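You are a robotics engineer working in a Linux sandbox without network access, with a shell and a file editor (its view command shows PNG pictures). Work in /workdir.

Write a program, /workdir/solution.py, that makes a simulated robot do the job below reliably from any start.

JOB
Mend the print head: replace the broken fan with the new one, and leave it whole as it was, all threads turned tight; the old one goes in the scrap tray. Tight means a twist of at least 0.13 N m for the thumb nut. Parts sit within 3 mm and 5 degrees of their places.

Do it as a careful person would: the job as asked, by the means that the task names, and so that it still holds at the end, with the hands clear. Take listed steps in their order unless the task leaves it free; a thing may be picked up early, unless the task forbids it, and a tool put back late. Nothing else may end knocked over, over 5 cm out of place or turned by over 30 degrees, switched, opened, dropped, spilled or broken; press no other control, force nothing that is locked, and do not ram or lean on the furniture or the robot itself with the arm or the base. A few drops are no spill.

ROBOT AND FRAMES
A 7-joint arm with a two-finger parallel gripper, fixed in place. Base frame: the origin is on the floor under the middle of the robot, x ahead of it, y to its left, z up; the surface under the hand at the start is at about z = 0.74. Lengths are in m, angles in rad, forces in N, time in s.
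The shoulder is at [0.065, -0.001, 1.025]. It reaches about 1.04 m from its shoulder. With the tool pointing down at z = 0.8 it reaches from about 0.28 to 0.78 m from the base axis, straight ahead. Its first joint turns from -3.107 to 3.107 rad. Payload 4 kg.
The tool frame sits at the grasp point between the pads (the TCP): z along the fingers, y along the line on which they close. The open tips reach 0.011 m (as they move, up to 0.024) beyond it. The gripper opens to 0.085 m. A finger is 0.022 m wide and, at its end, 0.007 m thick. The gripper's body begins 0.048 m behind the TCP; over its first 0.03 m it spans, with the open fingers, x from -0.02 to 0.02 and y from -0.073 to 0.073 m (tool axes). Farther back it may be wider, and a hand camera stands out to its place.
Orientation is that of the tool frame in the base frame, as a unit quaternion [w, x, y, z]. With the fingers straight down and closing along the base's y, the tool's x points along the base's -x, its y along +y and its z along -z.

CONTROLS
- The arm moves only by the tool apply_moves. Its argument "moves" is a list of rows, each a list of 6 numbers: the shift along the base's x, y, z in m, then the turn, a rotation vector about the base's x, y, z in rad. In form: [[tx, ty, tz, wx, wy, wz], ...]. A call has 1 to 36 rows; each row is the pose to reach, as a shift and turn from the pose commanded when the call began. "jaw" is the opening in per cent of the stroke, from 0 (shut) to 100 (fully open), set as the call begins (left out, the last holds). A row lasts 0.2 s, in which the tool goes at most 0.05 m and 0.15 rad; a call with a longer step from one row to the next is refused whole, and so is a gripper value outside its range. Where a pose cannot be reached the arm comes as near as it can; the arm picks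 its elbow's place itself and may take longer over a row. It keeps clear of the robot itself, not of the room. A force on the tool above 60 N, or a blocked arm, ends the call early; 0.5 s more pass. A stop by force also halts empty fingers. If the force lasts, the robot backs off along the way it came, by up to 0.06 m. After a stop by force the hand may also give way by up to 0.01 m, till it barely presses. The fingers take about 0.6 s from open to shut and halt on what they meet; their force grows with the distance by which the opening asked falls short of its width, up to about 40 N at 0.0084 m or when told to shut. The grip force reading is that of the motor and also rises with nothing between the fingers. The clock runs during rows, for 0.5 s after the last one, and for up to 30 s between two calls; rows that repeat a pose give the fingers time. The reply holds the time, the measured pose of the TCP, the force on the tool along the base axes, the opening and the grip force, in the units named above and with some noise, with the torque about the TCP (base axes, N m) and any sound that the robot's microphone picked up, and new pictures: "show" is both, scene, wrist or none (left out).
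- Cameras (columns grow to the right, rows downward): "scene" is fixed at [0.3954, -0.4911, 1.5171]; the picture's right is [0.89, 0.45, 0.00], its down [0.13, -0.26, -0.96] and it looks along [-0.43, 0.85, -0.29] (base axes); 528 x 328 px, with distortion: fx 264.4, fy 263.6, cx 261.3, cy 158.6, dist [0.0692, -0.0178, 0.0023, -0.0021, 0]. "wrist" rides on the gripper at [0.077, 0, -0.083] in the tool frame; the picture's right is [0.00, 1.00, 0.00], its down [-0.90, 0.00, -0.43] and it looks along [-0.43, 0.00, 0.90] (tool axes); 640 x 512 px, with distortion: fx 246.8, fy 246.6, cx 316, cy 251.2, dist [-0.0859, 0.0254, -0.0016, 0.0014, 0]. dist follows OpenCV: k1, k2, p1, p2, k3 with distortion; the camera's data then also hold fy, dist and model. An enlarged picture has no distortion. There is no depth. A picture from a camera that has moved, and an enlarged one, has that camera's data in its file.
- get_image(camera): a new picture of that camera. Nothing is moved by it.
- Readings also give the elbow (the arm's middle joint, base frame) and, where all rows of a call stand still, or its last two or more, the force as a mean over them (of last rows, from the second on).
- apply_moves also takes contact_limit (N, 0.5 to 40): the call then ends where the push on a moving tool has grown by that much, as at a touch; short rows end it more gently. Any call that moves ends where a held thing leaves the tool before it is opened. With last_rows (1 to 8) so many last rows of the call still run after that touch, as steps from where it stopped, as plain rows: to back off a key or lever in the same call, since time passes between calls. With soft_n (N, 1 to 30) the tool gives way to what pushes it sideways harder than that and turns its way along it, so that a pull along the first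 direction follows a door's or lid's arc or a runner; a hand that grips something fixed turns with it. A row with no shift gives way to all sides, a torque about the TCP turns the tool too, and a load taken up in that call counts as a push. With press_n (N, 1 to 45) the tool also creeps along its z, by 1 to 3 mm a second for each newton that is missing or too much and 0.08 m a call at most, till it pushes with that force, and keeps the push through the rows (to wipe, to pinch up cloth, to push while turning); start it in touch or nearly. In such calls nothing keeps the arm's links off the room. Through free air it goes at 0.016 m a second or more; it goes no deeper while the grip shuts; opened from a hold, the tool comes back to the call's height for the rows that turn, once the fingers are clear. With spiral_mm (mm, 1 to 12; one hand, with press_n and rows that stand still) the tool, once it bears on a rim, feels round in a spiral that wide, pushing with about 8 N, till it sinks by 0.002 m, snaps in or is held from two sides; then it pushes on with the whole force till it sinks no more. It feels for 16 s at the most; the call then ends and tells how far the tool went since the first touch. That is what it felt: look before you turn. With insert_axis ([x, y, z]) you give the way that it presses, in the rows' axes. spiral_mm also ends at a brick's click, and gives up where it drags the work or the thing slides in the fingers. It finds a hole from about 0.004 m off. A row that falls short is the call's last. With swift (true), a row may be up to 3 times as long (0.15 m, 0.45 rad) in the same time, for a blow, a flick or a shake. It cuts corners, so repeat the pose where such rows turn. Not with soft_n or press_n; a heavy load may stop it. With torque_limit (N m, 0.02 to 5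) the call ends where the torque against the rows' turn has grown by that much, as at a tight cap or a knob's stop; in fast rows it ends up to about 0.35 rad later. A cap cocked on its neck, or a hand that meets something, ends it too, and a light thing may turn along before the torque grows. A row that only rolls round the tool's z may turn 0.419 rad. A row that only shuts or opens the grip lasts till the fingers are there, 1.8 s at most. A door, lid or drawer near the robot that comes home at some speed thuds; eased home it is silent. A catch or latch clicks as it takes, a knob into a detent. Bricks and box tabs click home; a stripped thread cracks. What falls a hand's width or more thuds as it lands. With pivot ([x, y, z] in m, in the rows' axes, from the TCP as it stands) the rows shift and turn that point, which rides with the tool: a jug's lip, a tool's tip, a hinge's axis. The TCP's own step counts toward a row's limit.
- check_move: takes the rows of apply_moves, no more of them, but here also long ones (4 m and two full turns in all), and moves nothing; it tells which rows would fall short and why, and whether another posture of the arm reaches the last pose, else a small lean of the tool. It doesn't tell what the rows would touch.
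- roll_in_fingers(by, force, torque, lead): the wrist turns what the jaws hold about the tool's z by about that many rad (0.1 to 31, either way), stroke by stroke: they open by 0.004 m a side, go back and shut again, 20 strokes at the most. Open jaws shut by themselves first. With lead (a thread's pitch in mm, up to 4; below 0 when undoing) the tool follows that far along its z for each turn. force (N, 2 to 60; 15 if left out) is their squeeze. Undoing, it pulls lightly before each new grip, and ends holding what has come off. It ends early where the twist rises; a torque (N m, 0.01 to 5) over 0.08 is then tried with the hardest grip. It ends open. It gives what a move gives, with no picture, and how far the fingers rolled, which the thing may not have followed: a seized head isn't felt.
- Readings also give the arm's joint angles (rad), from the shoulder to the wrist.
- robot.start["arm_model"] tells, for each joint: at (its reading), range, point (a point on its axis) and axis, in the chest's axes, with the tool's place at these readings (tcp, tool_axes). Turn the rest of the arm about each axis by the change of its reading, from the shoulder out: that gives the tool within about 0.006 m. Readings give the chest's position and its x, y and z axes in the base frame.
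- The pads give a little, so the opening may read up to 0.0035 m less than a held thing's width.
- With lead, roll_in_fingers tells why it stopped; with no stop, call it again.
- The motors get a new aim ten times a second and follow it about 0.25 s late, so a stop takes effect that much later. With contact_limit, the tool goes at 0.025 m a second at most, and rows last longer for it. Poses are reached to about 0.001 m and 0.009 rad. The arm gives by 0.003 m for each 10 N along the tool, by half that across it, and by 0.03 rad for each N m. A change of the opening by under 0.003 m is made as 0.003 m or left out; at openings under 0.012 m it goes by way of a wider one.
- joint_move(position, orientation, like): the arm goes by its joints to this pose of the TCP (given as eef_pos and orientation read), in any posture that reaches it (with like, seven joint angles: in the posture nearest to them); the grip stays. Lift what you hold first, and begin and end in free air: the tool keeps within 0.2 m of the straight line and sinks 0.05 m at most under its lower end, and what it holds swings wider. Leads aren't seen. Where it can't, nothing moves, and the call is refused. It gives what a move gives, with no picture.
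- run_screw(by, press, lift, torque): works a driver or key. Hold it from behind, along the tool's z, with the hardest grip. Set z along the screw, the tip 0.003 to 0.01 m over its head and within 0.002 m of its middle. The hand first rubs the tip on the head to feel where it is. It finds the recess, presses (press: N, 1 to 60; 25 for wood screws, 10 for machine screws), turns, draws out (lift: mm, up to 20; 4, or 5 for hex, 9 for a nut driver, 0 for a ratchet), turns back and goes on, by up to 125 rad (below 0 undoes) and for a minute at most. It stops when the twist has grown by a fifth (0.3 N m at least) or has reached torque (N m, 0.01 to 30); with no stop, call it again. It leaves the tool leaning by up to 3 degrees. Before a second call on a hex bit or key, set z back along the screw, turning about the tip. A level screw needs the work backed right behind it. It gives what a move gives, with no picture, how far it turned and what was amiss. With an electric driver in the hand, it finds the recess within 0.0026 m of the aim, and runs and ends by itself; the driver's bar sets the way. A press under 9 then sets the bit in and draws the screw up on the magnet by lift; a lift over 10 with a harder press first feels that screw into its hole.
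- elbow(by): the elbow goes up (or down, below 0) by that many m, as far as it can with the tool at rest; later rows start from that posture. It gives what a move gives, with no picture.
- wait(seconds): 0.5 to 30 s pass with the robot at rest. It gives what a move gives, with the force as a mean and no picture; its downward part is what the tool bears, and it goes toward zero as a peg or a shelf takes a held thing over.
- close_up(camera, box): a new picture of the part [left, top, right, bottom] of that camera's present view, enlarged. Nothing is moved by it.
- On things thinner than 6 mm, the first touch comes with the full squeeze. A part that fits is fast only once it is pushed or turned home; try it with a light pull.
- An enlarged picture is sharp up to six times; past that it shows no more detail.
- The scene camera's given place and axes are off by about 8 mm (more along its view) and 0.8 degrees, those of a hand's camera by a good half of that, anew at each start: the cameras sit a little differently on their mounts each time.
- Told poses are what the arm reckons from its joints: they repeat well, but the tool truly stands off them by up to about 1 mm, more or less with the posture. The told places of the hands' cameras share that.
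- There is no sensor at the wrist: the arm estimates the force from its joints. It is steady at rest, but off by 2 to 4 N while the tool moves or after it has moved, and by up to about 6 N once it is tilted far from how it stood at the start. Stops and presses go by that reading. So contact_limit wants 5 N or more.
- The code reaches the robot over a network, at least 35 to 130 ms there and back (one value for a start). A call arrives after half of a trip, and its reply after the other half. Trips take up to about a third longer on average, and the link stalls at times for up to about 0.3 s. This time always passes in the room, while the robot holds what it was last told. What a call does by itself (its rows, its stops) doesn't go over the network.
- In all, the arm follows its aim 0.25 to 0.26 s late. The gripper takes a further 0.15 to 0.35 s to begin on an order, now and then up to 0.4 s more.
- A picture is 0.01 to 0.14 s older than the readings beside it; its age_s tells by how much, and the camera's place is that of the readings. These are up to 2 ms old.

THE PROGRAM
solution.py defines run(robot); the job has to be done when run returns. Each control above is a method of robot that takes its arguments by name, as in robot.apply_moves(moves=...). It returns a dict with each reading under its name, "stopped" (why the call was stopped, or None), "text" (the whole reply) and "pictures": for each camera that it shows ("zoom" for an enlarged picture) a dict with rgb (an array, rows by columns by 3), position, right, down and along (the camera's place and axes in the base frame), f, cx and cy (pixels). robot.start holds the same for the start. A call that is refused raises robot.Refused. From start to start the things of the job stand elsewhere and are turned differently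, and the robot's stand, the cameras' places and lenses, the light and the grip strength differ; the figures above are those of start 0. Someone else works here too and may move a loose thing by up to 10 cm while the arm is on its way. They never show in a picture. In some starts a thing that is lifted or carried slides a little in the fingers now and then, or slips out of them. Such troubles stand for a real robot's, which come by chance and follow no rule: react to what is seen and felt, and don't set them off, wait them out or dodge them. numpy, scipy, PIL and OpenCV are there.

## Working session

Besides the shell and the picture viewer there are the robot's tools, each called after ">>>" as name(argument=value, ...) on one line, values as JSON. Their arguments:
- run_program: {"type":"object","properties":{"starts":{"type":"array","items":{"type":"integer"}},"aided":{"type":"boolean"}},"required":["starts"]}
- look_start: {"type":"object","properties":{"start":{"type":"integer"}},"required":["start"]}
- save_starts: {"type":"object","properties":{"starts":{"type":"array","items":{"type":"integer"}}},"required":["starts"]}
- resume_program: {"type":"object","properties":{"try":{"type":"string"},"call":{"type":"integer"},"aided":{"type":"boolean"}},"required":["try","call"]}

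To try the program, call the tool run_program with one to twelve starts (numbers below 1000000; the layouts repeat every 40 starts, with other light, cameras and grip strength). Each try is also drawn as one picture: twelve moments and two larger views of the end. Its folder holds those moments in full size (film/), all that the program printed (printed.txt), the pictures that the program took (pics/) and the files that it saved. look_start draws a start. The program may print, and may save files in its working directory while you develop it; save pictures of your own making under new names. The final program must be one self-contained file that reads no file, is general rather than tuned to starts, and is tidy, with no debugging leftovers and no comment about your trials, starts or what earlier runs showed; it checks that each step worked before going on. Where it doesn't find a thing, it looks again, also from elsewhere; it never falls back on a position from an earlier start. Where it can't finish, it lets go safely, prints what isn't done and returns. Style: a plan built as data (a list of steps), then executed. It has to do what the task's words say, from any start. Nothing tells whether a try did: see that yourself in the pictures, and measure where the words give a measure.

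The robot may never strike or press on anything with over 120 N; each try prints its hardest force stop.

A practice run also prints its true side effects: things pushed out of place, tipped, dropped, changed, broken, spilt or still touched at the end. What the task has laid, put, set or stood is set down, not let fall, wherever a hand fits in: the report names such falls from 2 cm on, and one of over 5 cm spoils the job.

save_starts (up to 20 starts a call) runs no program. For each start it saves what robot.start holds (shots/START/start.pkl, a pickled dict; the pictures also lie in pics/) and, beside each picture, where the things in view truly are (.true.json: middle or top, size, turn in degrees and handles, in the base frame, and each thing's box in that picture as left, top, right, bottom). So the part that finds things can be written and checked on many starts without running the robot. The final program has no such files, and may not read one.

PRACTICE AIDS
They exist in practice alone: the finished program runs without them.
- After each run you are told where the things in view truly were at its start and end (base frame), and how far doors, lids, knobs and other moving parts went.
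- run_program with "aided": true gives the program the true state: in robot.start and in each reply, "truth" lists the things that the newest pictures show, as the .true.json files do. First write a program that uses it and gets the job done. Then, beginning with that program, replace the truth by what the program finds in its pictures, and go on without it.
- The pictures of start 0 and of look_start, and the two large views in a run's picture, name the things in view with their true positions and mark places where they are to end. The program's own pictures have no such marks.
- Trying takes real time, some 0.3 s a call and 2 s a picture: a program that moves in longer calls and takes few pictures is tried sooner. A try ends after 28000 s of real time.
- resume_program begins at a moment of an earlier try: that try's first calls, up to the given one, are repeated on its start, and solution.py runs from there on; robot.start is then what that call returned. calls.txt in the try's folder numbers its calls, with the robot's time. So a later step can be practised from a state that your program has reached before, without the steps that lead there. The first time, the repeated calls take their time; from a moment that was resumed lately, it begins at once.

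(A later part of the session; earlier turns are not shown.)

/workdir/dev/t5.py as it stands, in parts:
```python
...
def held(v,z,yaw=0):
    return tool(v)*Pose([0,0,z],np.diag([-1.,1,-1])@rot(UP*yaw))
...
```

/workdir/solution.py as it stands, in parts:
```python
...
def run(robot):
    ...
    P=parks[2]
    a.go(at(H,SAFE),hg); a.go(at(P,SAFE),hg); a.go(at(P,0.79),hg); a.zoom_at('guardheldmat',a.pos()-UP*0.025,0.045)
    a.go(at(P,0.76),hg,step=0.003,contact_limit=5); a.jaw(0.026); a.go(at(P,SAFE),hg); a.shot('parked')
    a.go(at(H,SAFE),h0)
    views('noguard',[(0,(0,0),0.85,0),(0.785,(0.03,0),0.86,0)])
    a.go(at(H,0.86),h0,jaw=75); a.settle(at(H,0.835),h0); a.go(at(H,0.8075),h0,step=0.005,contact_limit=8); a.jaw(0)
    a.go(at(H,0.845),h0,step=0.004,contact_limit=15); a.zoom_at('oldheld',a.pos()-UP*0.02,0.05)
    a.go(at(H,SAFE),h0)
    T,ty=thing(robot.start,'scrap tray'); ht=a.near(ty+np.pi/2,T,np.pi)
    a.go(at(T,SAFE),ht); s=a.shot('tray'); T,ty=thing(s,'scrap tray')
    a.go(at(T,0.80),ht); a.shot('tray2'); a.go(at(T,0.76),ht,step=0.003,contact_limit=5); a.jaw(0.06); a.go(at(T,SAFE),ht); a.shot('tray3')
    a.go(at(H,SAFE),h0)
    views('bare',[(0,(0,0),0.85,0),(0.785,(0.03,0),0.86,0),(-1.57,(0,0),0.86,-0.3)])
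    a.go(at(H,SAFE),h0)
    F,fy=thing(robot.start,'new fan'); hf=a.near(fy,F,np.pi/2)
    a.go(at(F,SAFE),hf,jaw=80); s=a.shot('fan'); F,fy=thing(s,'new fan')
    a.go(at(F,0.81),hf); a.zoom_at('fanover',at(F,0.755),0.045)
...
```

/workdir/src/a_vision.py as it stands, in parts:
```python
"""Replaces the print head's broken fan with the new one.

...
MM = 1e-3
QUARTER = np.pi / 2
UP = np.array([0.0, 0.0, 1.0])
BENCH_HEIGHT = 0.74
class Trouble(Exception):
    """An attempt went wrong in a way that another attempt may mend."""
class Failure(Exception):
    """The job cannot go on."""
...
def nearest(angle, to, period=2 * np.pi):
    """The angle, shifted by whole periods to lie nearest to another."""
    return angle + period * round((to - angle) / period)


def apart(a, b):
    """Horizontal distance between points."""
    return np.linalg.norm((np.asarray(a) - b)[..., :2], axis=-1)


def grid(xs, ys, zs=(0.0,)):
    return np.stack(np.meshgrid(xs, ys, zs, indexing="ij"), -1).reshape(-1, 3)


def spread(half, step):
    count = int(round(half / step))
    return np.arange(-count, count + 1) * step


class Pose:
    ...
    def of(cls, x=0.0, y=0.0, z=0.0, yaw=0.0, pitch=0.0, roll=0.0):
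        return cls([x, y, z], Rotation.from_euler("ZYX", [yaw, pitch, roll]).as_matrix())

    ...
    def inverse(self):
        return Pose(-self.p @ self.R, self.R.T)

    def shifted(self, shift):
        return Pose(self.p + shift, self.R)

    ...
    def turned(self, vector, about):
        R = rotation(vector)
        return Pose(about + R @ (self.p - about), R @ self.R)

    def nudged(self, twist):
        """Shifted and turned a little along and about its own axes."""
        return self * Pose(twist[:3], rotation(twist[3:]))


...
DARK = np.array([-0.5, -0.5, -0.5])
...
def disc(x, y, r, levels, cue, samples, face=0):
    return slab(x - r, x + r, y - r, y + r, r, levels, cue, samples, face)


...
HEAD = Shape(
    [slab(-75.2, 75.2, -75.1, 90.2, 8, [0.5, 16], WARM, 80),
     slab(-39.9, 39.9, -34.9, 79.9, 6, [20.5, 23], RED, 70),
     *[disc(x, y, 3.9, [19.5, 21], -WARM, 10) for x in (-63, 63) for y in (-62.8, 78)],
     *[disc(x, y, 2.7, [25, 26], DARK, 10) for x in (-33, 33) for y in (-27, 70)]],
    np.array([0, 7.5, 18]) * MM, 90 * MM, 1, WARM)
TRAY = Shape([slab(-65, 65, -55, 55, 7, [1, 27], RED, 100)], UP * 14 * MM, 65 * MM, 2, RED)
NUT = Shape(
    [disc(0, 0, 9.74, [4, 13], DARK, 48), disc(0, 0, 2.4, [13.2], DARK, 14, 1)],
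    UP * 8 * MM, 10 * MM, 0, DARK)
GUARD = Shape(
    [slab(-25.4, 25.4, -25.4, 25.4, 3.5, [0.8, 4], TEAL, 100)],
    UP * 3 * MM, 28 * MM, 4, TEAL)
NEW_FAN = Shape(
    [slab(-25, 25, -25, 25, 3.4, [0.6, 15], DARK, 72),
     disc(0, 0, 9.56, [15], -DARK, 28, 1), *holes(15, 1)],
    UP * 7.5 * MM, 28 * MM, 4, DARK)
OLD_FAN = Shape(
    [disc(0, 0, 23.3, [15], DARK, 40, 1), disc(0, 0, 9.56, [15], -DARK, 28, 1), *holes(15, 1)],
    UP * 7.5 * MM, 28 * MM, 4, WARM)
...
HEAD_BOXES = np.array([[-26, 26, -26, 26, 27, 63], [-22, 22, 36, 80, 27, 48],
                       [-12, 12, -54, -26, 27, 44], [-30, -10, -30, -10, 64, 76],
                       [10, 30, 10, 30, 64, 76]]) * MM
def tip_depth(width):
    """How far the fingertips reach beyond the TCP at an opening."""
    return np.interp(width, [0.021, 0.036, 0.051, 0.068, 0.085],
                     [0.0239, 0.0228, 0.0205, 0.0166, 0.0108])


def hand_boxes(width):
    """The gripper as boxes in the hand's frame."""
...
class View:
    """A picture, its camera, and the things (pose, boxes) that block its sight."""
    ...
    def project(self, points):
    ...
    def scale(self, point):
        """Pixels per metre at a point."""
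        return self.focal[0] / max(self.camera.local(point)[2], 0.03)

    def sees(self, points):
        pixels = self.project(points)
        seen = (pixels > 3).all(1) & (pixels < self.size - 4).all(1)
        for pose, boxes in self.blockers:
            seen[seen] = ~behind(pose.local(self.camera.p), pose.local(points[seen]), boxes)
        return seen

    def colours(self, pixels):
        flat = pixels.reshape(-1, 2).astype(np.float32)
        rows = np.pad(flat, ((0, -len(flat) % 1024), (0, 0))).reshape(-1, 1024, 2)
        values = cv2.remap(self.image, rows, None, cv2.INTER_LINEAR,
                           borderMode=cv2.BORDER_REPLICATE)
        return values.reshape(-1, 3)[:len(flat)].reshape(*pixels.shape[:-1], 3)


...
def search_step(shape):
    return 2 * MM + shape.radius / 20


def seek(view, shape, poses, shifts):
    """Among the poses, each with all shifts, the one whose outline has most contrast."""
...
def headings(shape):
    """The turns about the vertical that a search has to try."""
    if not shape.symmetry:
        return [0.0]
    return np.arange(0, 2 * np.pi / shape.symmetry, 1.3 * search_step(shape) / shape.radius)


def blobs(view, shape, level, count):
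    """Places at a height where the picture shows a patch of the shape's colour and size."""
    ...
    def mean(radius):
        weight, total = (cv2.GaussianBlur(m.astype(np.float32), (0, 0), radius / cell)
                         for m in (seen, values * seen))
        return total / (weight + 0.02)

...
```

View /workdir/pics/a.png

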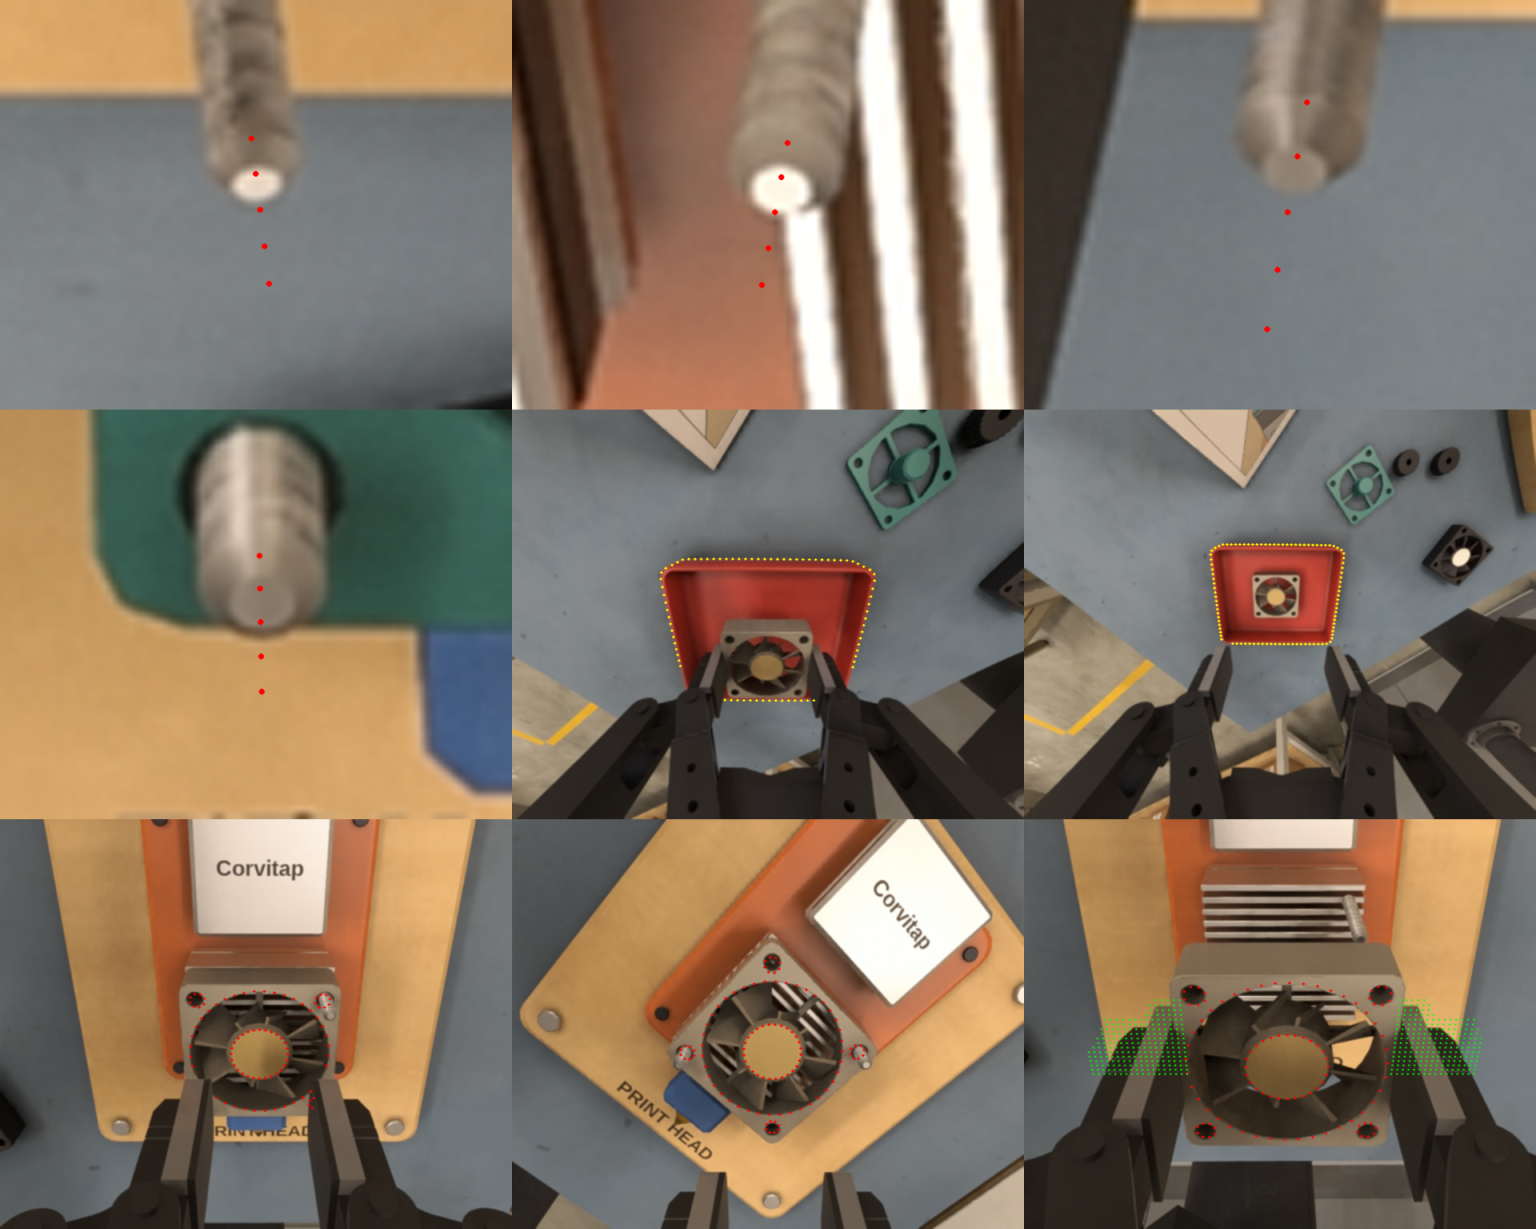

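```bash
cd /workdir; python3 - <<'E'
s=open('src/a_vision.py').read()
s=s.replace('disc(0, 0, 23.3, [15], DARK, 40, 1)','disc(0, 0, 22.5, [15], DARK, 40, 1)')
open('src/a_vision.py','w').write(s)
E
cat > src/b_arm.py <<'E'


# ------------------------------------------------------------------ motion

class Arm:
    """Moves the hand through states (x, y, z, yaw, pitch, roll) and tracks the commanded one."""

    def __init__(self, robot):
        self.robot = robot
        model = robot.start["arm_model"]
        shoulder, elbow, wrist = np.array(model["point"])[[1, 3, 5]]
        self.shoulder = shoulder + robot.start["chest position"]
        self.span = np.linalg.norm(elbow - shoulder) + np.linalg.norm(wrist - elbow) - 0.02
        self.length = np.linalg.norm(model["tcp"] - wrist)
        self.adopt(robot.start)

    @property
    def hand(self):
        w, x, y, z = self.reading["orientation"]
        tool = Rotation.from_quat([x, y, z, w]).as_matrix()
        return Pose(self.reading["eef_pos"], tool * [-1, 1, -1])

    @property
    def width(self):
        return self.reading["grip_width"]

    def adopt(self, reading):
        """Takes the measured pose of a reading for the commanded one."""
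        self.reading = reading
        hand = self.hand
        self.aim = self.state(hand, self.easy_yaw(hand.p) + reading["joint angles"][6])

    def easy_yaw(self, point):
        """The hand's yaw at which the last joint is in the middle of its range."""
        x, y, _ = point - self.shoulder
        return np.arctan2(y, x) - np.pi

    def twist(self, pose):
        """How far a pose turns the last joint from the middle of its range."""
        return abs(nearest(pose.yaw - self.easy_yaw(pose.p), 0))

    def state(self, pose, yaw_near=None):
        yaw, pitch, roll = Rotation.from_matrix(pose.R).as_euler("ZYX")
        yaw_near = self.easy_yaw(pose.p) if yaw_near is None else yaw_near
        return np.r_[pose.p, nearest(yaw, yaw_near), pitch, roll]

    def reaches(self, pose):
        return np.linalg.norm(pose(UP * self.length) - self.shoulder) < self.span

    def leaned(self, pose, pivot):
        """The pose, leaned about a point toward the robot as far as the arm's reach needs."""
        axis = np.cross(pose.p - self.shoulder, UP)
        for angle in np.arange(0, 0.8, 0.02):
            result = pose.turned(axis / np.linalg.norm(axis) * angle, pivot)
            if self.reaches(result):
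                return result
        raise Trouble("a place is out of reach")

    def send(self, states, opening=None, **options):
        """Runs one row for each state. Returns why the call was stopped, or None."""
        origin = Pose.of(*self.aim)
        rows = []
        for pose in (Pose.of(*state) for state in states):
            turn = Rotation.from_matrix(pose.R @ origin.R.T).as_rotvec()
            rows.append(np.r_[pose.p - origin.p, turn].round(6).tolist())
        if opening is not None:
            options["jaw"] = min(100.0, opening / 0.085 * 100)
        self.reading = self.robot.apply_moves(moves=rows, **options)
        self.aim = np.array(states[-1])
        stopped = self.reading["stopped"]
        error = self.state(self.hand, self.aim[3]) - self.aim
        if not stopped and (np.linalg.norm(error[:3]) > 0.008 or abs(error[3:]).max() > 0.08):
            stopped = "the arm fell short"
        if stopped:
            self.adopt(self.reading)
        return stopped

    def follow(self, waypoints, step=0.04, **options):
        """Goes through the states in straight lines. Returns why it stopped, or None."""
        states, last = [], self.aim
        for goal in waypoints:
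            change = goal - last
            rows = max(np.linalg.norm(change[:3]) / step, np.linalg.norm(change[3:]) / 0.13)
            if rows > 1e-3:
                states += list(np.linspace(last, goal, int(np.ceil(rows)) + 1)[1:])
                last = goal
        states.append(last)
        calls = int(np.ceil(max(len(states) / 36, np.ptp(np.array(states)[:, 3]) / 2.2)))
        for part in np.array_split(states, calls):
            stopped = self.send(part, **options)
            if stopped:
                return stopped
        return None

    def fly(self, waypoints, **options):
        """A move through free air, after which the commanded pose is trimmed."""
        stopped = self.follow(waypoints, **options)
        if stopped:
            raise Trouble(stopped)
        error = self.state(self.hand, self.aim[3]) - self.aim
        self.aim = self.aim + error * (0.8 if np.linalg.norm(error[:3]) > 1.2 * MM else 0.4)

    def go(self, pose, **options):
        self.fly([self.state(pose)], **options)

    def settle(self, pose):
        """Goes to a nearby pose as exactly as the joints allow."""
        for _ in range(4):
            self.go(pose, step=0.02)
            if apart(self.hand.p, pose.p) < 0.4 * MM and abs(self.hand.p[2] - pose.p[2]) < 0.8 * MM:
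                break

    def feel(self, shift, force, step=0.004):
        """Moves slowly until the shift is made or something resists. Tells if it did."""
        stopped = self.follow([self.aim + np.r_[shift, 0, 0, 0]], step, contact_limit=force)
        if stopped and "force" not in stopped:
            raise Trouble(stopped)
        return bool(stopped)

    def jaw(self, opening):
        self.send([self.aim] * 2, opening)

    def raise_elbow(self):
        self.adopt(self.robot.elbow(by=0.4))


class Eye:
    """The wrist camera with the correction of its mount."""

    def __init__(self, robot, arm):
        self.robot, self.arm = robot, arm
        self.mount = np.zeros(6)
        self.first = View(robot.start["pictures"]["wrist"], self.mount, [])
        self.first_hand = arm.hand

    def view(self, picture, blockers):
        hand = (self.arm.hand, hand_boxes(self.arm.width))
        return View(picture, self.mount, [hand, *blockers])

    def wide(self, blockers=()):
        return self.view(self.robot.get_image(camera="wrist")["pictures"]["wrist"], blockers)

    def zoom(self, point, radius, blockers=()):
        """An enlarged picture of what lies within a radius of a point."""
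        as_at_first = self.first_hand(self.arm.hand.local(point))
        size = self.first.size
        half = size / 2 * np.clip(2.2 * radius * self.first.scale(as_at_first) / size[1], 0.17, 1)
        middle = np.clip(self.first.project(as_at_first), half, size - half)
        box = [int(edge) for edge in np.r_[middle - half, middle + half]]
        return self.view(self.robot.close_up(camera="wrist", box=box)["pictures"]["zoom"], blockers)

    def calibrate(self, sightings, head):
        """Fits the mount and the head's pose to pairs (told camera, head as the camera saw it)."""
        marks = np.array([[20, 20, 70], [-20, -20, 70], [0, 0, 20]]) * MM
        level = Pose.of(*head.p[:2], BENCH_HEIGHT, head.yaw)
        doubts = np.array([6, 6, 6, 12, 12, 12, 50, 50, 2, 2, 2, 100])

        def misses(x):
            truth = level.nudged(x[6:] * MM)(marks)
            return np.array([(told.nudged(x[:6] * MM) * seen)(marks) - truth
                             for told, seen in sightings]).ravel() / MM

        x = least_squares(lambda x: np.r_[misses(x) / 0.4, x / doubts], np.zeros(12)).x
        self.mount = x[:6] * MM
        return level.nudged(x[6:] * MM), abs(misses(x)).max() * MM


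class Bench:
    """A plan of the bench round the head, made from wide pictures: where the mat is bare."""

    CELL = 0.004

    def __init__(self, head, views):
        self.head = head
        self.axis = spread(0.7, self.CELL)
        local = grid(self.axis, self.axis)
        self.points = head(local)
        off_board = np.max(abs(local - HEAD.centre)[:, :2] - [0.075, 0.083], axis=1)
        border = (off_board > 0.02) & (off_board < 0.05)
        self.mat = np.median(np.vstack([
            view.colours(view.project(self.points[border & view.sees(self.points)]))
            for view in views]), axis=0)
        bare = np.any([self.shows_mat(view, self.points) & view.sees(self.points)
                       for view in views], axis=0)
        square = (len(self.axis), -1)
        labels, _ = ndimage.label(ndimage.median_filter(bare.reshape(square), 3))
        counts = np.bincount(labels.ravel()[border], minlength=2)
        self.bare = labels == counts[1:].argmax() + 1
        land = ndimage.binary_fill_holes(self.bare | (off_board < 0.03).reshape(square))
        self.room = ndimage.distance_transform_edt(self.bare) * self.CELL
        self.inland = (ndimage.distance_transform_edt(land)
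                       - ndimage.distance_transform_edt(~land)) * self.CELL

    def shows_mat(self, view, points):
        change = view.colours(view.project(points)) - self.mat
        brightness = change.mean(1)
        hue = np.linalg.norm(change - brightness[:, None], axis=1)
        return (hue < 0.13) & (brightness > -0.7) & (brightness < 0.6)

    def read(self, layer, points):
        cells = np.round((self.head.local(points)[..., :2] - self.axis[0]) / self.CELL)
        i, j = np.clip(cells, 0, len(self.axis) - 1).astype(int).T
        return layer[i, j]

    def halves(self):
        """The middles of the two halves of the bare mat, the one with the head first."""
        points = self.points[self.bare.ravel()]
        order = np.argsort(apart(points, self.head.p))
        return [np.median(half, axis=0) for half in np.array_split(points[order], 2)]
E
cat > src/c_job.py <<'E'


# ----------------------------------------------------------------- the job

STUD_TOP = 70.7 * MM
THREAD_START = 68 * MM
THREAD_PITCH = 0.8 * MM
NUT_OPENING = 27 * MM
TWISTS = (0.25, 0.25, 0.25, 0.2, 0.17)
CAMERA_OFFSET = 0.077
SURE = 0.6

# Doubts of a fit: shifts along and turns about x, y and z.
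LYING = np.array([5 * MM, 5 * MM, 0.3 * MM, 0.003, 0.003, 0.1])
LOOSE = np.array([5 * MM, 5 * MM, 3 * MM, 0.1, 0.1, 0.1])
SEATED = np.array([0.5 * MM, 0.5 * MM, 3 * MM, 0.03, 0.03, 0.03])
HELD = np.array([2 * MM, 1 * MM, 3 * MM, 0.01, 0.05, 0.02])

# Low things to keep the fingers off: the head's board and plate, the tray's walls.
BOARD_BOXES = np.array([[-75, 75, -75, 90, 0, 18], [-40, 40, -35, 80, 0, 24]]) * MM
TRAY_BOXES = np.array([[-65, 65, -55, -48, 0, 28], [-65, 65, 48, 55, 0, 28],
                       [-65, -58, -55, 55, 0, 28], [58, 65, -55, 55, 0, 28]]) * MM
CAMERA_BOX = np.array([-0.1, -0.04, -0.025, 0.025, 0.062, 0.11])


class Part:
    """A loose thing: how it is gripped, where it belongs, and where it was last seen.

    size: half its width, and its height. width: the opening when it is held.
    tips: the fingertips' height over its underside. turn: the hand's yaw to it on the head.
    """

    def __init__(self, name, shape, size, width=0.0, tips=0.0, turn=0.0, seat=(0, 0, 0)):
        self.name, self.shape = name, shape
        self.width, self.tips, self.turn = width * MM, tips * MM, turn
        self.seat = Pose.of(*np.array(seat) * MM)
        half, height = size
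        self.boxes = np.array([[-half, half, -half, half, 0, height]]) * MM
        self.pose = None
        self.missing = True


def distance_to(boxes, points):
    """Distance from each point to the nearest of the boxes."""
    beyond = np.maximum(boxes[:, None, 0::2] - points, points - boxes[:, None, 1::2])
    return np.linalg.norm(np.maximum(beyond, 0), axis=2).min(0, initial=1.0)


def box_points(boxes):
    return np.vstack([grid(*(np.linspace(box[k], box[k + 1], 4) for k in (0, 2, 4)))
                      for box in boxes])


class Job:
    def __init__(self, robot):
        self.robot = robot
        self.arm = Arm(robot)
        self.eye = Eye(robot, self.arm)
        self.head = self.bench = None
        self.held = self.grip = None
        self.jaw_middle = 0.0
        self.parts = {part.name: part for part in (
            Part("front nut", NUT, (10, 13), 19.4, 2.0, QUARTER, (-20, -20, 63)),
            Part("rear nut", NUT, (10, 13), 19.4, 2.0, QUARTER, (20, 20, 63)),
            Part("guard", GUARD, (25.5, 16), 14.5, 5.3, QUARTER / 2, (0, 0, 59)),
            Part("broken fan", OLD_FAN, (25, 15), 50, 2.0, QUARTER, (0, 0, 44)),
            Part("new fan", NEW_FAN, (25, 15), 50, 2.0, QUARTER, (0, 0, 44)),
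            Part("scrap tray", TRAY, (65, 28)))}
        self.tray = self.parts["scrap tray"]
        self.tray.boxes = TRAY_BOXES

    # ---- where things are

    def seat(self, part):
        return self.head * part.seat

    def on_studs(self, part):
        return not part.missing and apart(part.pose.p, self.seat(part).p) < 3 * MM

    def others(self, part):
        return [other for other in self.parts.values()
                if other not in (part, self.held) and not other.missing]

    def in_tray(self, point, margin=0.0):
        return (not self.tray.missing
                and (abs(self.tray.pose.local(point)[:2]) < np.array([0.058, 0.048]) - margin).all())

    def support(self, point):
        """Height of the surface under a point."""
        if self.in_tray(point):
            return self.head.p[2] + 4 * MM
        x, y, _ = self.head.local(point)
        tops = [top for x0, x1, y0, y1, _, top in (*BOARD_BOXES, *HEAD_BOXES[1:3])
                if x0 < x < x1 and y0 < y < y1]
        return self.head.p[2] + max(tops, default=0.0)

    def work_yaw(self, turn, period=np.pi):
        """The easiest yaw of the hand that stands at that turn to the head."""
        return nearest(self.head.yaw + turn, self.arm.easy_yaw(self.head.p), period)

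    # ---- getting about

    def travel(self, goal, **options):
        """Goes to a pose by a way that clears the head and whatever lies on the bench."""
        start, end = self.arm.aim, self.arm.state(goal)
        way = np.linspace(start, end, 2 + int(apart(start[:3], end[:3]) / 0.024))
        if self.head is not None:
            hang, lowest = (0.036, 0.04) if self.held else (0.026, 0.06)
            from_head = apart(way[:, :3], self.head([0, 0.012, 0]))
            skyline = np.clip(0.086 - (from_head - 0.105), lowest, 0.086)
            way[:, 2] = np.maximum(way[:, 2], self.head.p[2] + skyline + hang)
        self.arm.fly([*way, end], step=0.035 if self.held else 0.045, **options)
        self.check_hold()

    def vantage(self, point, height, yaw=None, ahead=0.04, pitch=0.0):
        """A pose of the hand from which the camera has a point in plain view."""
        yaw = self.arm.easy_yaw(point) if yaw is None else yaw
        pose = Pose.of(*point, yaw, pitch) * Pose.of(ahead, 0, height)
        return self.arm.leaned(pose, point)

    def load(self):
        """The held part as something that blocks the camera's sight."""
        if not self.held:
            return []
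        return [(self.arm.hand * self.grip, self.held.boxes + np.tile([-5 * MM, 5 * MM], 3))]

    def check_hold(self):
        if self.held and abs(self.arm.width - self.held.width) > 4 * MM:
            raise Trouble(f"the {self.held.name} slipped out of the fingers")

    # ---- looking

    def sight_head(self, guess, slack):
        """The head's pose in an enlarged picture, with that picture."""
        view = self.eye.zoom(guess(HEAD.centre), HEAD.radius, [(guess, HEAD_BOXES)])
        axis = spread(slack, search_step(HEAD) / 2)
        turns = [guess.turned(UP * angle, guess.p) for angle in spread(3 * slack, 0.03)]
        _, pose = seek(view, HEAD, turns, grid(axis, axis))
        pose, share = fit(view, HEAD, pose, np.array([5 * MM] * 3 + [0.01, 0.01, 0.03]))
        return (pose if share > SURE else None), view

    def candidates(self, view, shape, places):
        """Rough poses of a shape at places of a picture, the most likely first."""
        axis = spread(max(0.3 * shape.radius, 6 * MM), search_step(shape))
        centred = Pose.of(*-shape.centre)
        found = [seek(view, shape, [Pose.of(*place, yaw) * centred for yaw in headings(shape)],
                      grid(axis, axis)) for place in places]
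        return [pose for score, pose in sorted(found, key=lambda f: -f[0]) if score > 0.1]

    def measure(self, part, guess, slack, doubt):
        """A part's pose near a guess from an enlarged picture, or None if it isn't there."""
        shape = part.shape
        centre = guess(shape.centre)
        view = self.eye.zoom(centre, 1.3 * shape.radius + slack + 8 * MM, self.load())
        angles = np.array(headings(shape))
        if shape.symmetry:
            angles = angles - angles[len(angles) // 2]
        axis = spread(slack, search_step(shape) / 2)
        _, pose = seek(view, shape, [guess.turned(UP * a, centre) for a in angles], grid(axis, axis))
        pose, share = fit(view, shape, pose, doubt)
        return pose if share > SURE else None

    def could_lie(self, part, point):
        """Whether a point is on the bench and not taken by another part."""
        ring = point + 1.8 * part.shape.radius * np.array(
            [[np.cos(a), np.sin(a), 0] for a in np.arange(16) * np.pi / 8])
        on_bench = (self.bench.read(self.bench.inland, point) > 0
                    or self.bench.read(self.bench.bare, ring).mean() > 0.4)
        return on_bench and all(
            apart(point, other.pose.p) > 0.7 * max(other.shape.radius, part.shape.radius)
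            for other in self.others(part) if self.tray not in (other, part))

    def spot(self, part, view):
        """Looks for a part in a wide picture taken from where the hand is."""
        shape, eye = part.shape, view.camera.p
        places = []
        for blob in blobs(view, shape, self.head.p[2] + shape.centre[2], 25):
            for level in (0, 4, 18, 24, 44, 48):
                place = blob + (eye - blob) * level * MM / (eye[2] - blob[2])
                floor = self.head.p[2] if part is self.tray else self.support(place)
                if abs(floor - self.head.p[2] - level * MM) < MM and self.could_lie(part, place):
                    places.append(place)
        for guess in self.candidates(view, shape, places[:10])[:3]:
            pose = self.measure(part, guess, 6 * MM, LYING)
            if pose:
                part.pose, part.missing = pose, False
                return True
        return False

    def lookouts(self, part):
        """Poses from which to look for a part, starting over the place where it was last."""
        if part.pose is not None:
            yield self.vantage(np.r_[part.pose.p[:2], self.head.p[2]], 0.22)
        for turn in (0, 1.2, -1.2):
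            for middle in self.bench.halves():
                yield self.vantage(middle, 0.3, self.arm.easy_yaw(middle) + turn)
            yield self.vantage(self.head.p, 0.18, self.arm.easy_yaw(self.head.p) + turn)

    def find(self, part):
        part.missing = True
        for pose in self.lookouts(part):
            self.travel(pose)
            if self.spot(part, self.eye.wide(self.load())):
                return
        raise Failure(f"the {part.name} is not to be found")

    def measure_grip(self):
        """Measures how the held part sits in the fingers."""
        shape, hand = self.held.shape, self.arm.hand
        guess = hand * self.grip
        view = self.eye.zoom(guess(shape.centre) - UP * 3 * MM, 1.3 * shape.radius + 12 * MM)
        swings = spread(0.3, 0.06) if shape.symmetry else [0.0]
        poses = [guess.turned(hand.R[:, 1] * a, hand([0, 0, -0.018])) for a in swings]
        shifts = grid(spread(6 * MM, 1.5 * MM), [0], np.arange(-12, 4, 1.5) * MM) @ hand.R.T
        pose, share = fit(view, shape, seek(view, shape, poses, shifts)[1], HELD, hand.R)
        if share < SURE:
            return False
        self.grip = hand.inverse() * pose
        self.jaw_middle = float(np.clip(self.grip.p[1], -1.5 * MM, 1.5 * MM))
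        return True

    # ---- taking and leaving

    def grasp(self, part, pose, turn, pitch=0.0):
        """The hand's pose for holding a part that stands at a pose."""
        pad = part.tips + 5 * MM
        length = tip_depth(part.width) - (5 * MM - 0.011 * abs(np.sin(pitch))) / np.cos(pitch)
        return pose * Pose.of(0, 0, pad, turn, pitch) * Pose.of(0, -self.jaw_middle, length)

    def opening(self, part):
        if self.on_studs(part) and part.shape is NUT:
            return NUT_OPENING
        return part.width + (10 * MM if self.on_studs(part) else 14 * MM)

    def clearance(self, hand, part, floor):
        """How near the open hand comes to anything that rises above a floor."""
        boxes = np.vstack([hand_boxes(self.opening(part)), CAMERA_BOX])
        points = hand(box_points(boxes))
        things = [(self.head, np.vstack([BOARD_BOXES, HEAD_BOXES[:3]]))]
        things += [(other.pose, other.boxes) for other in self.others(part)]
        gaps = [distance_to(boxes[pose.p[2] + boxes[:, 5] > floor + 2 * MM], pose.local(points))
                for pose, boxes in things]
        leaning_wall = self.bench.read(self.bench.inland, points) + 0.4 * (points[:, 2] - floor)
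        return min(np.min(gaps), leaning_wall.min())

    def best_grasp(self, part):
        if self.on_studs(part):
            return self.grasp(part, part.pose, nearest(
                part.turn, self.work_yaw(part.turn) - part.pose.yaw, QUARTER))
        choices = []
        for turn in part.turn + np.arange(0, 2 * np.pi, QUARTER if part.shape.symmetry else 0.3):
            for pitch in np.arange(0, 0.7, 0.04):
                hand = self.grasp(part, part.pose, turn, pitch)
                if self.arm.reaches(hand) and self.arm.twist(hand) < 2.4:
                    detour = abs(nearest(hand.yaw - self.work_yaw(part.turn), 0))
                    room = min(self.clearance(hand, part, part.pose.p[2]), 0.015)
                    choices.append((room - 0.002 * detour - 0.02 * pitch, hand))
                    break
        if not choices:
            raise Failure(f"the {part.name} is out of reach")
        return max(choices, key=lambda choice: choice[0])[1]

    def approach(self, part):
        """Brings the open hand over a part and measures it from there."""
        for _ in range(4):
            if part.missing:
                self.find(part)
            before = part.pose
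            self.travel(self.best_grasp(part).raised(0.048), opening=self.opening(part))
            pose = self.measure(part, before, 9 * MM, SEATED if self.on_studs(part) else LYING)
            part.missing = pose is None
            if pose:
                part.pose = pose
                if apart(pose.p, before.p) < 6 * MM:
                    return
        raise Trouble(f"the {part.name} is not where it was seen")

    def straddle(self, part, hand):
        """Lowers the open fingers round a part."""
        self.arm.settle(hand.raised(0.02))
        if self.arm.feel(-UP * 0.02, 8, step=0.005) and self.arm.hand.p[2] > hand.p[2] + 2 * MM:
            raise Trouble(f"the fingers met something on the way to the {part.name}")

    def hold(self, part):
        """Notes that the shut fingers have the part."""
        self.held, self.grip = part, self.arm.hand.inverse() * part.pose
        self.check_hold()

    def take(self, part):
        """Gets a part into the hand, from the head or from wherever it lies."""
        if self.held is part:
            return
        self.approach(part)
        if part.shape is NUT and self.on_studs(part):
            self.unscrew(part)
            return
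        height = 0.01 + (self.head.p[2] + STUD_TOP - part.pose.p[2] if self.on_studs(part) else 0)
        self.straddle(part, self.best_grasp(part))
        self.arm.jaw(0)
        self.hold(part)
        if self.arm.feel(UP * height, 20):
            self.release(part.pose)
            raise Trouble(f"the {part.name} is stuck")
        self.check_hold()

    def release(self, pose):
        """Opens the fingers and lifts them off the held part, which stays at the pose."""
        part, self.held = self.held, None
        part.pose, part.missing = pose, False
        self.arm.jaw(part.width + 8 * MM)
        self.arm.go(self.arm.hand.raised(0.045), step=0.015)

    def lower_to(self, pose, start):
        """Lowers the held part to a pose from a height over it. Returns how high it stayed."""
        hand = pose * self.grip.inverse()
        if not self.arm.feel(-UP * (start + 4 * MM), 6, step=0.003):
            self.arm.feel(-UP * 5 * MM, 6, step=0.002)
        self.check_hold()
        return self.arm.hand.p[2] - hand.p[2]

    def resting(self, point, yaw):
        """The held part's pose at a point for that yaw of the hand, leaned if reach needs it."""
        pose = Pose.of(*point, yaw + self.grip.yaw)
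        return self.arm.leaned(pose * self.grip.inverse(), pose.p) * self.grip

    def set_down(self, pose):
        self.travel((pose * self.grip.inverse()).raised(0.02))
        if self.lower_to(pose, 0.02) > 0.013:
            raise Trouble(f"something is in the way of the {self.held.name}")
        self.release(Pose.of(*pose.p, pose.yaw))

    def free_spot(self, part):
        """The bare place nearest to the head with room for a part and for the fingers."""
        bench = self.bench
        points = bench.points[bench.bare.ravel()]
        room = bench.room[bench.bare]
        for other in self.others(part):
            room = np.minimum(room, apart(points, other.pose.p) - 1.2 * other.shape.radius)
        lack = np.maximum(part.shape.radius + 0.032 - room, 0)
        exposure = np.maximum(0.09 - bench.inland[bench.bare], 0)
        stretch = np.maximum(apart(points, self.arm.shoulder) - self.arm.span + 0.03, 0)
        return points[np.argmin(apart(points, self.head.p) + 20 * (lack + stretch) + 3 * exposure)]

    def park(self):
        """Sets the held part down on a bare place of the mat."""
        part = self.held
        for _ in range(3):
            pose = self.resting(self.free_spot(part), self.work_yaw(part.turn))
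            self.travel((pose * self.grip.inverse()).raised(0.055))
            view = self.eye.wide(self.load())
            axis = spread(part.shape.radius + 0.01, 3 * MM)
            patch = grid(axis, axis)
            patch = pose.p + patch[apart(patch, 0) < axis[-1]]
            blocked = view.sees(patch) & ~self.bench.shows_mat(view, patch)
            if blocked.mean() < 0.06:
                break
            self.map_bench()
        self.measure_grip()
        self.set_down(self.resting(pose.p, self.work_yaw(part.turn)))

    # ---- the thread

    def around(self, nut, yaw, lift):
        """The hand's state with the fingers round a nut that is so far up its stud."""
        pose = Pose.of(*self.seat(nut).raised(lift).p, yaw)
        return self.arm.state(self.grasp(nut, pose, 0))

    def stroke(self, nut, yaws, lifts, opening, pull=0.0, **options):
        """Sets the jaws, then turns the hand about a stud from one yaw and lift to another."""
        states = [self.around(nut, yaw, lift)
                  for yaw, lift in zip(np.linspace(*yaws, 5), np.linspace(*lifts, 5))]
        tug = [states[-1] + [0, 0, pull, 0, 0, 0]] if pull else []
        return self.arm.send([self.arm.aim, *states[1:], *tug], opening, **options)

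    def stroke_yaws(self):
        """The ends of the quarter turn in which the fingers clear the guard's knob."""
        middle = self.work_yaw(QUARTER / 2)
        return middle - QUARTER / 2, middle + QUARTER / 2

    def unscrew(self, nut):
        """Turns a nut off its stud, with a light pull after each stroke, and lifts it."""
        low, high = self.stroke_yaws()
        lift = max(0.0, self.seat(nut).local(nut.pose.p)[2])
        self.straddle(nut, Pose.of(*self.around(nut, low, lift)))
        for _ in range(45):
            before = self.arm.hand.p[2]
            raised = min(lift + THREAD_PITCH / 4, 5.4 * MM)
            stopped = self.stroke(nut, (low, high), (lift, raised), 0, pull=2 * MM)
            if stopped:
                raise Trouble(stopped)
            lift = raised
            nut.pose = self.seat(nut).raised(lift)
            if self.arm.hand.p[2] - before > 1.3 * MM and not self.arm.feel(UP * 0.012, 12):
                self.held = nut
                self.grip = self.grasp(nut, Pose.of(), 0).inverse()
                self.check_hold()
                return
            self.arm.follow([self.around(nut, high, lift)], 0.004) if False else None
            self.stroke(nut, (high, low), (lift, lift), NUT_OPENING)
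        raise Trouble(f"the {nut.name} does not come off")

    def nut_lift(self, nut, guess):
        """How far a nut on its stud stands above the guard, or None if it isn't there."""
        seat = self.seat(nut)
        view = self.eye.zoom(seat.p + UP * 0.01, 0.025)
        _, pose = seek(view, NUT, [seat.raised(guess)], grid([0], [0], spread(6 * MM, MM)))
        pose, share = fit(view, NUT, pose, np.array([0.2 * MM, 0.2 * MM, 3 * MM, 0.01, 0.01, 0.01]))
        nut.pose, nut.missing = pose, share < SURE
        if nut.missing:
            raise Trouble(f"the {nut.name} is not on its stud")
        return seat.local(pose.p)[2]

    def run_down(self, nut, lift):
        """Turns a nut that stands between the open fingers down to the guard."""
        low, high = self.stroke_yaws()
        for _ in range(7):
            for _ in range(9):
                lowered = max(lift - THREAD_PITCH / 4, 0)
                stopped = self.stroke(nut, (high, low), (lift, lowered), 0, torque_limit=0.2)
                lift = lowered
                self.stroke(nut, (self.arm.aim[3], high), (lift, lift), NUT_OPENING)
                if stopped:
                    break
            lift = self.nut_lift(nut, lift)
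            if stopped and lift < MM:
                return
        raise Trouble(f"the {nut.name} does not run down")

    # ---- the steps of the plan

    def find_head(self):
        hand = self.arm.hand
        self.arm.go(Pose(np.r_[hand.p[:2], max(hand.p[2], BENCH_HEIGHT + 0.36)], hand.R))
        self.arm.raise_elbow()
        bearing = self.arm.easy_yaw(hand.p) + np.pi
        for turn in (0, 0.7, -0.7, 1.4, -1.4):
            direction = np.array([np.cos(bearing + turn), np.sin(bearing + turn), 0])
            below = np.r_[self.arm.shoulder[:2], BENCH_HEIGHT] + 0.52 * direction
            self.travel(self.vantage(below, 0.4))
            view = self.eye.wide()
            places = blobs(view, HEAD, BENCH_HEIGHT + HEAD.centre[2], 6)
            for guess in self.candidates(view, HEAD, places)[:2]:
                self.head, _ = self.sight_head(guess, 0.012)
                if self.head:
                    self.travel(self.vantage(self.head.p, 0.36))
                    self.bench = Bench(self.head, [view, self.eye.wide()])
                    return
        raise Failure("the print head is not to be found")

    def calibrate(self):
        """Looks at the head from all round, which tells its pose and the camera's mount."""
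        sightings = []
        for turn, height, ahead, pitch in ((0, 0.18, 0.03, 0), (1.5, 0.13, 0.03, 0),
                                           (0.8, 0.12, 0.05, 0), (0, 0.13, 0.02, 0.3),
                                           (-0.8, 0.12, 0.05, 0), (-1.5, 0.14, 0.04, -0.2)):
            yaw = self.work_yaw(0, QUARTER) + turn
            self.travel(self.vantage(self.head.p, height, yaw, ahead, pitch), opening=0.085)
            pose, view = self.sight_head(self.head, 0.014 if len(sightings) < 2 else 0.007)
            if pose:
                sightings.append((view.told, view.camera.inverse() * pose))
                self.head, error = self.eye.calibrate(sightings, pose)
        if len(sightings) < 5 or error > 1.2 * MM:
            raise Trouble("the views of the head do not agree")
        for name in ("front nut", "rear nut", "guard", "broken fan"):
            part = self.parts[name]
            part.pose, part.missing = self.seat(part), False

    def map_bench(self, wanted=()):
        views = []
        for middle in self.bench.halves():
            self.travel(self.vantage(middle, 0.3))
            views.append(self.eye.wide(self.load()))
            for part in wanted:
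                if part.missing:
                    self.spot(part, views[-1])
        self.bench = Bench(self.head, views)

    def survey(self, *names):
        wanted = [self.parts[name] for name in names]
        self.map_bench(wanted)
        for part in wanted:
            if part.missing:
                self.find(part)

    def put_aside(self, name):
        part = self.parts[name]
        if part.missing and self.held is not part:
            self.find(part)
        if self.held is part or self.bench.read(self.bench.room, part.pose.p) < part.shape.radius:
            self.take(part)
            self.park()

    def scrap(self, name):
        fan, tray = self.parts[name], self.tray
        if fan.missing and self.held is not fan:
            self.find(fan)
        if self.held is fan or not self.in_tray(fan.pose.p, 0.02):
            self.take(fan)
            for _ in range(4):
                if tray.missing:
                    self.find(tray)
                yaw = nearest(tray.pose.yaw + QUARTER, self.arm.easy_yaw(tray.pose.p), np.pi)
                point = tray.pose([0, 0, 4 * MM])
                self.travel((self.resting(point, yaw) * self.grip.inverse()).raised(0.075))
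                pose = self.measure(tray, tray.pose, 0.018, LYING)
                tray.missing = pose is None
                if pose:
                    break
            else:
                raise Trouble("the scrap tray is not where it was seen")
            tray.pose = pose
            yaw = nearest(tray.pose.yaw + QUARTER, yaw, np.pi)
            self.set_down(self.resting(tray.pose([0, 0, 4 * MM]), yaw))
        self.approach(fan)
        if not self.in_tray(fan.pose.p, 0.02):
            raise Trouble("the broken fan is not in the scrap tray")

    def put_on_studs(self, part, height, yaw):
        """Lowers the held part over the studs until it rests at a height above the bench."""
        seat = self.seat(part)
        drop = STUD_TOP + 6 * MM - height
        misses = [(0, 0), (0, 0), (1, 0), (-1, 0), (0, 1), (0, -1)]
        for attempt, (ahead, aside) in enumerate(misses):
            pose = Pose.of(*seat.p[:2], self.head.p[2] + height, yaw + self.grip.yaw)
            if part.shape.symmetry:
                pose = Pose.of(*pose.p, nearest(seat.yaw, pose.yaw, QUARTER))
            if attempt == 0:
                self.travel((pose * self.grip.inverse()).raised(drop + 0.008))
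            if not self.measure_grip():
                break
            pose = pose.shifted(Pose.of(yaw=yaw)([ahead, aside, 0]) * 1.1 * MM)
            self.arm.settle((pose * self.grip.inverse()).raised(drop))
            if self.lower_to(pose, drop) < 1.5 * MM:
                return Pose(np.r_[seat.p[:2], pose.p[2]], pose.R)
            self.arm.feel(UP * ((pose * self.grip.inverse()).p[2] + drop - self.arm.hand.p[2]), 20)
        self.park()
        raise Trouble(f"the {part.name} does not go on the studs")

    def mount(self, name):
        part = self.parts[name]
        if self.held is part or not self.on_studs(part):
            self.take(part)
            self.release(self.put_on_studs(part, part.seat.p[2], self.work_yaw(part.turn)))
        self.approach(part)
        if np.linalg.norm(part.pose.p - self.seat(part).p) > 1.5 * MM or part.pose.tilt > 0.04:
            self.take(part)
            raise Trouble(f"the {part.name} does not sit flat on the head")

    def screw_on(self, name):
        nut = self.parts[name]
        low, high = self.stroke_yaws()
        if self.held is nut or not self.on_studs(nut):
            self.take(nut)
            pose = self.put_on_studs(nut, THREAD_START, high)
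            self.release(pose)
        self.approach(nut)
        lift = self.seat(nut).local(nut.pose.p)[2]
        self.straddle(nut, Pose.of(*self.around(nut, high, lift)))
        self.run_down(nut, lift)

    def tighten(self, name):
        nut = self.parts[name]
        hand = Pose.of(*self.around(nut, self.stroke_yaws()[1], 0))
        for twist in TWISTS:
            self.travel(hand.raised(0.03), opening=NUT_OPENING)
            self.straddle(nut, hand)
            self.arm.adopt(self.robot.roll_in_fingers(by=1.3, force=40, torque=twist,
                                                      lead=THREAD_PITCH / MM))
            if "torque asked for" in self.arm.reading["text"]:
                return
        raise Trouble(f"the {nut.name} does not get tight")

    def inspect(self):
        self.travel(self.vantage(self.head.p, 0.13, self.work_yaw(-QUARTER / 2), 0), opening=0.085)
        for name in ("front nut", "rear nut"):
            if abs(self.nut_lift(self.parts[name], 0)) > 1.5 * MM:
                raise Failure(f"the {name} stands off the guard")

    def withdraw(self):
        self.travel(self.vantage(self.head.p, 0.22, ahead=0.08))

    def recover(self):
        """After trouble: notes a lost part, and lifts the hand clear."""
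        if self.held and abs(self.arm.width - self.held.width) > 4 * MM:
            self.held.pose, self.held.missing = self.arm.hand * self.grip, True
            self.held = None
        if not self.held:
            self.arm.jaw(self.arm.width + 8 * MM)
        self.arm.follow([self.arm.aim + [0, 0, 0.03, 0, 0, 0]], 0.01)

    def give_up(self):
        """Sets down what the hand holds and lifts the hand clear."""
        self.recover()
        if self.held:
            self.park()
        if self.head:
            self.withdraw()


Step = namedtuple("Step", "what action arguments")

PLAN = [
    Step("find the print head", Job.find_head, ()),
    Step("measure the print head", Job.calibrate, ()),
    Step("find the scrap tray and the new fan", Job.survey, ("scrap tray", "new fan")),
    Step("take off the front thumb nut", Job.put_aside, ("front nut",)),
    Step("take off the rear thumb nut", Job.put_aside, ("rear nut",)),
    Step("take off the fan guard", Job.put_aside, ("guard",)),
    Step("put the broken fan in the scrap tray", Job.scrap, ("broken fan",)),
    Step("put the new fan on the studs", Job.mount, ("new fan",)),
    Step("put the fan guard back", Job.mount, ("guard",)),
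    Step("screw on the front thumb nut", Job.screw_on, ("front nut",)),
    Step("screw on the rear thumb nut", Job.screw_on, ("rear nut",)),
    Step("tighten the front thumb nut", Job.tighten, ("front nut",)),
    Step("tighten the rear thumb nut", Job.tighten, ("rear nut",)),
    Step("check the print head", Job.inspect, ()),
    Step("take the hand away", Job.withdraw, ()),
]
ATTEMPTS = 6


def perform(job, step):
    for _ in range(ATTEMPTS):
        try:
            return step.action(job, *step.arguments)
        except (Trouble, job.robot.Refused) as trouble:
            print(f"{step.what}: {trouble}")
            job.recover()
    raise Failure("every attempt failed")


def run(robot):
    job = Job(robot)
    for index, step in enumerate(PLAN):
        try:
            perform(job, step)
        except (Failure, robot.Refused) as failure:
            print(f"Stopped: {failure}.")
            print("Not done: " + "; ".join(left.what for left in PLAN[index:]) + ".")
            try:
                job.give_up()
            except (Trouble, Failure, robot.Refused) as trouble:
                print(f"The hand could not be cleared: {trouble}.")
            return
    print("The print head is mended.")
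E
sed -i '/if False else None/d' src/c_job.py
cat > src/z_debug.py <<'E'


# ================= development logging (not part of the final program) =================
import pickle as _pk, traceback as _tb
np.set_printoptions(precision=1, suppress=True, linewidth=200)
_S = dict(n=0, calls=0, job=None, t=0.0, pic=None)
class _Proxy:
    def __init__(s, r): s._r = r; s.start = r.start; s.Refused = r.Refused
    def __getattr__(s, name):
        f = getattr(s._r, name)
        def call(**kw):
            _S['calls'] += 1
            r = f(**kw)
            if name in ('get_image', 'close_up'):
                _S['pic'] = list(r['pictures'].values())[0]; _S['truth'] = r.get('truth')
            else:
                _S['t'] = r['time']
                o = {k: (round(v, 3) if isinstance(v, float) else v) for k, v in kw.items() if k != 'moves'}
                m = kw.get('moves', [[0]*6]); tail = ' | '.join(r['text'].split('chest axes')[-1].split('\n')[1:])
                j = _S['job']; p = np.array(r['eef_pos']); p = j.head.local(p) if j and j.head else p
                print(f"  #{_S['calls']} {r['time']:.0f}s {name[:5]} n={len(m)} d={np.array(m[-1][:3])*1e3} {o} -> {p*1e3} w={r['grip_width']*1e3:.1f} F={r['ft_force']} Tz={r['ft_torque'][2]} j3={r['joint angles'][2]:.1f} j7={r['joint angles'][6]:.1f} {(r['stopped'] or '')[:60]} {tail[:150] if 'stopped in row' not in tail or 'heard' in tail else ''}")
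            return r
        return call
def _rel(p):
    j = _S['job']; q = j.head.inverse() * p if j and j.head else p
    return f"{q.p*1e3} yaw={np.degrees(q.yaw):.1f} tilt={np.degrees(q.tilt):.1f}"
_view0 = Eye.view
def _view(self, picture, blockers):
    v = _view0(self, picture, blockers); _S['n'] += 1; j = _S['job']
    d = dict(picture=picture, mount=self.mount, blockers=[(b[0].p, b[0].R, b[1]) for b in v.blockers], truth=_S.get('truth'), call=_S['calls'],
             reading={k: x for k, x in self.arm.reading.items() if k not in ('pictures', 'truth')}, head=(j.head.p, j.head.R) if j and j.head else None,
             parts={k: (p.pose.p, p.pose.R, p.missing) for k, p in j.parts.items() if p.pose} if j else {}, held=j.held.name if j and j.held else None)
    _pk.dump(d, open(f"v{_S['n']:03d}.pkl", 'wb')); v.number = _S['n']
    print(f"  #{_S['calls']} picture v{_S['n']:03d} {'wide' if 'dist' in picture else 'zoom'}")
    return v
Eye.view = _view
_fit0 = fit
def fit(view, shape, start, doubt, axes=np.eye(3)):
    p, q = _fit0(view, shape, start, doubt, axes)
    name = [k for k, v in globals().items() if v is shape and k.isupper()]
    j = _S['job']; extra = ''
    if j.held and j.held.shape is shape: g = j.arm.hand.inverse() * p; extra = f" in hand {g.p*1e3} tilt={np.degrees(g.tilt):.1f} (was {j.grip.p*1e3})"
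    print(f"    fit v{view.number:03d} {name} share={q:.2f} {_rel(p)}{extra}")
    return p, q
_cal0 = Eye.calibrate
def _cal(self, s, h):
    r = _cal0(self, s, h); print(f"    mount {self.mount*1e3} head {r[0].p*1e3} yaw {np.degrees(r[0].yaw):.2f} err {r[1]*1e3:.2f}"); return r
Eye.calibrate = _cal
_init0 = Job.__init__
def _init(self, robot): _S['job'] = None; _init0(self, robot); _S['job'] = self
Job.__init__ = _init
_perform0 = perform
def perform(job, step):
    print(f"== {step.what} (t={_S['t']:.0f}, call {_S['calls']})")
    st = {k: v for k, v in job.__dict__.items() if k not in ('robot', 'arm', 'eye', 'bench')}
    return _perform0(job, step)
_run0 = run
def run(robot):
    _S.update(n=0, calls=0, job=None, t=0.0)
    try: _run0(_Proxy(robot))
    except Exception: print('CRASH', _tb.format_exc())
E
cat > build.sh <<'E'
#!/bin/bash
# build.sh final | debug
cd /workdir; cat src/a_vision.py src/b_arm.py src/c_job.py > solution.py
[ "$1" = final ] || cat src/z_debug.py $2 >> solution.py
python3 -c "import solution" && wc -l solution.py
E
chmod +x build.sh; ./build.sh debug
```

```text
1270 solution.py
```

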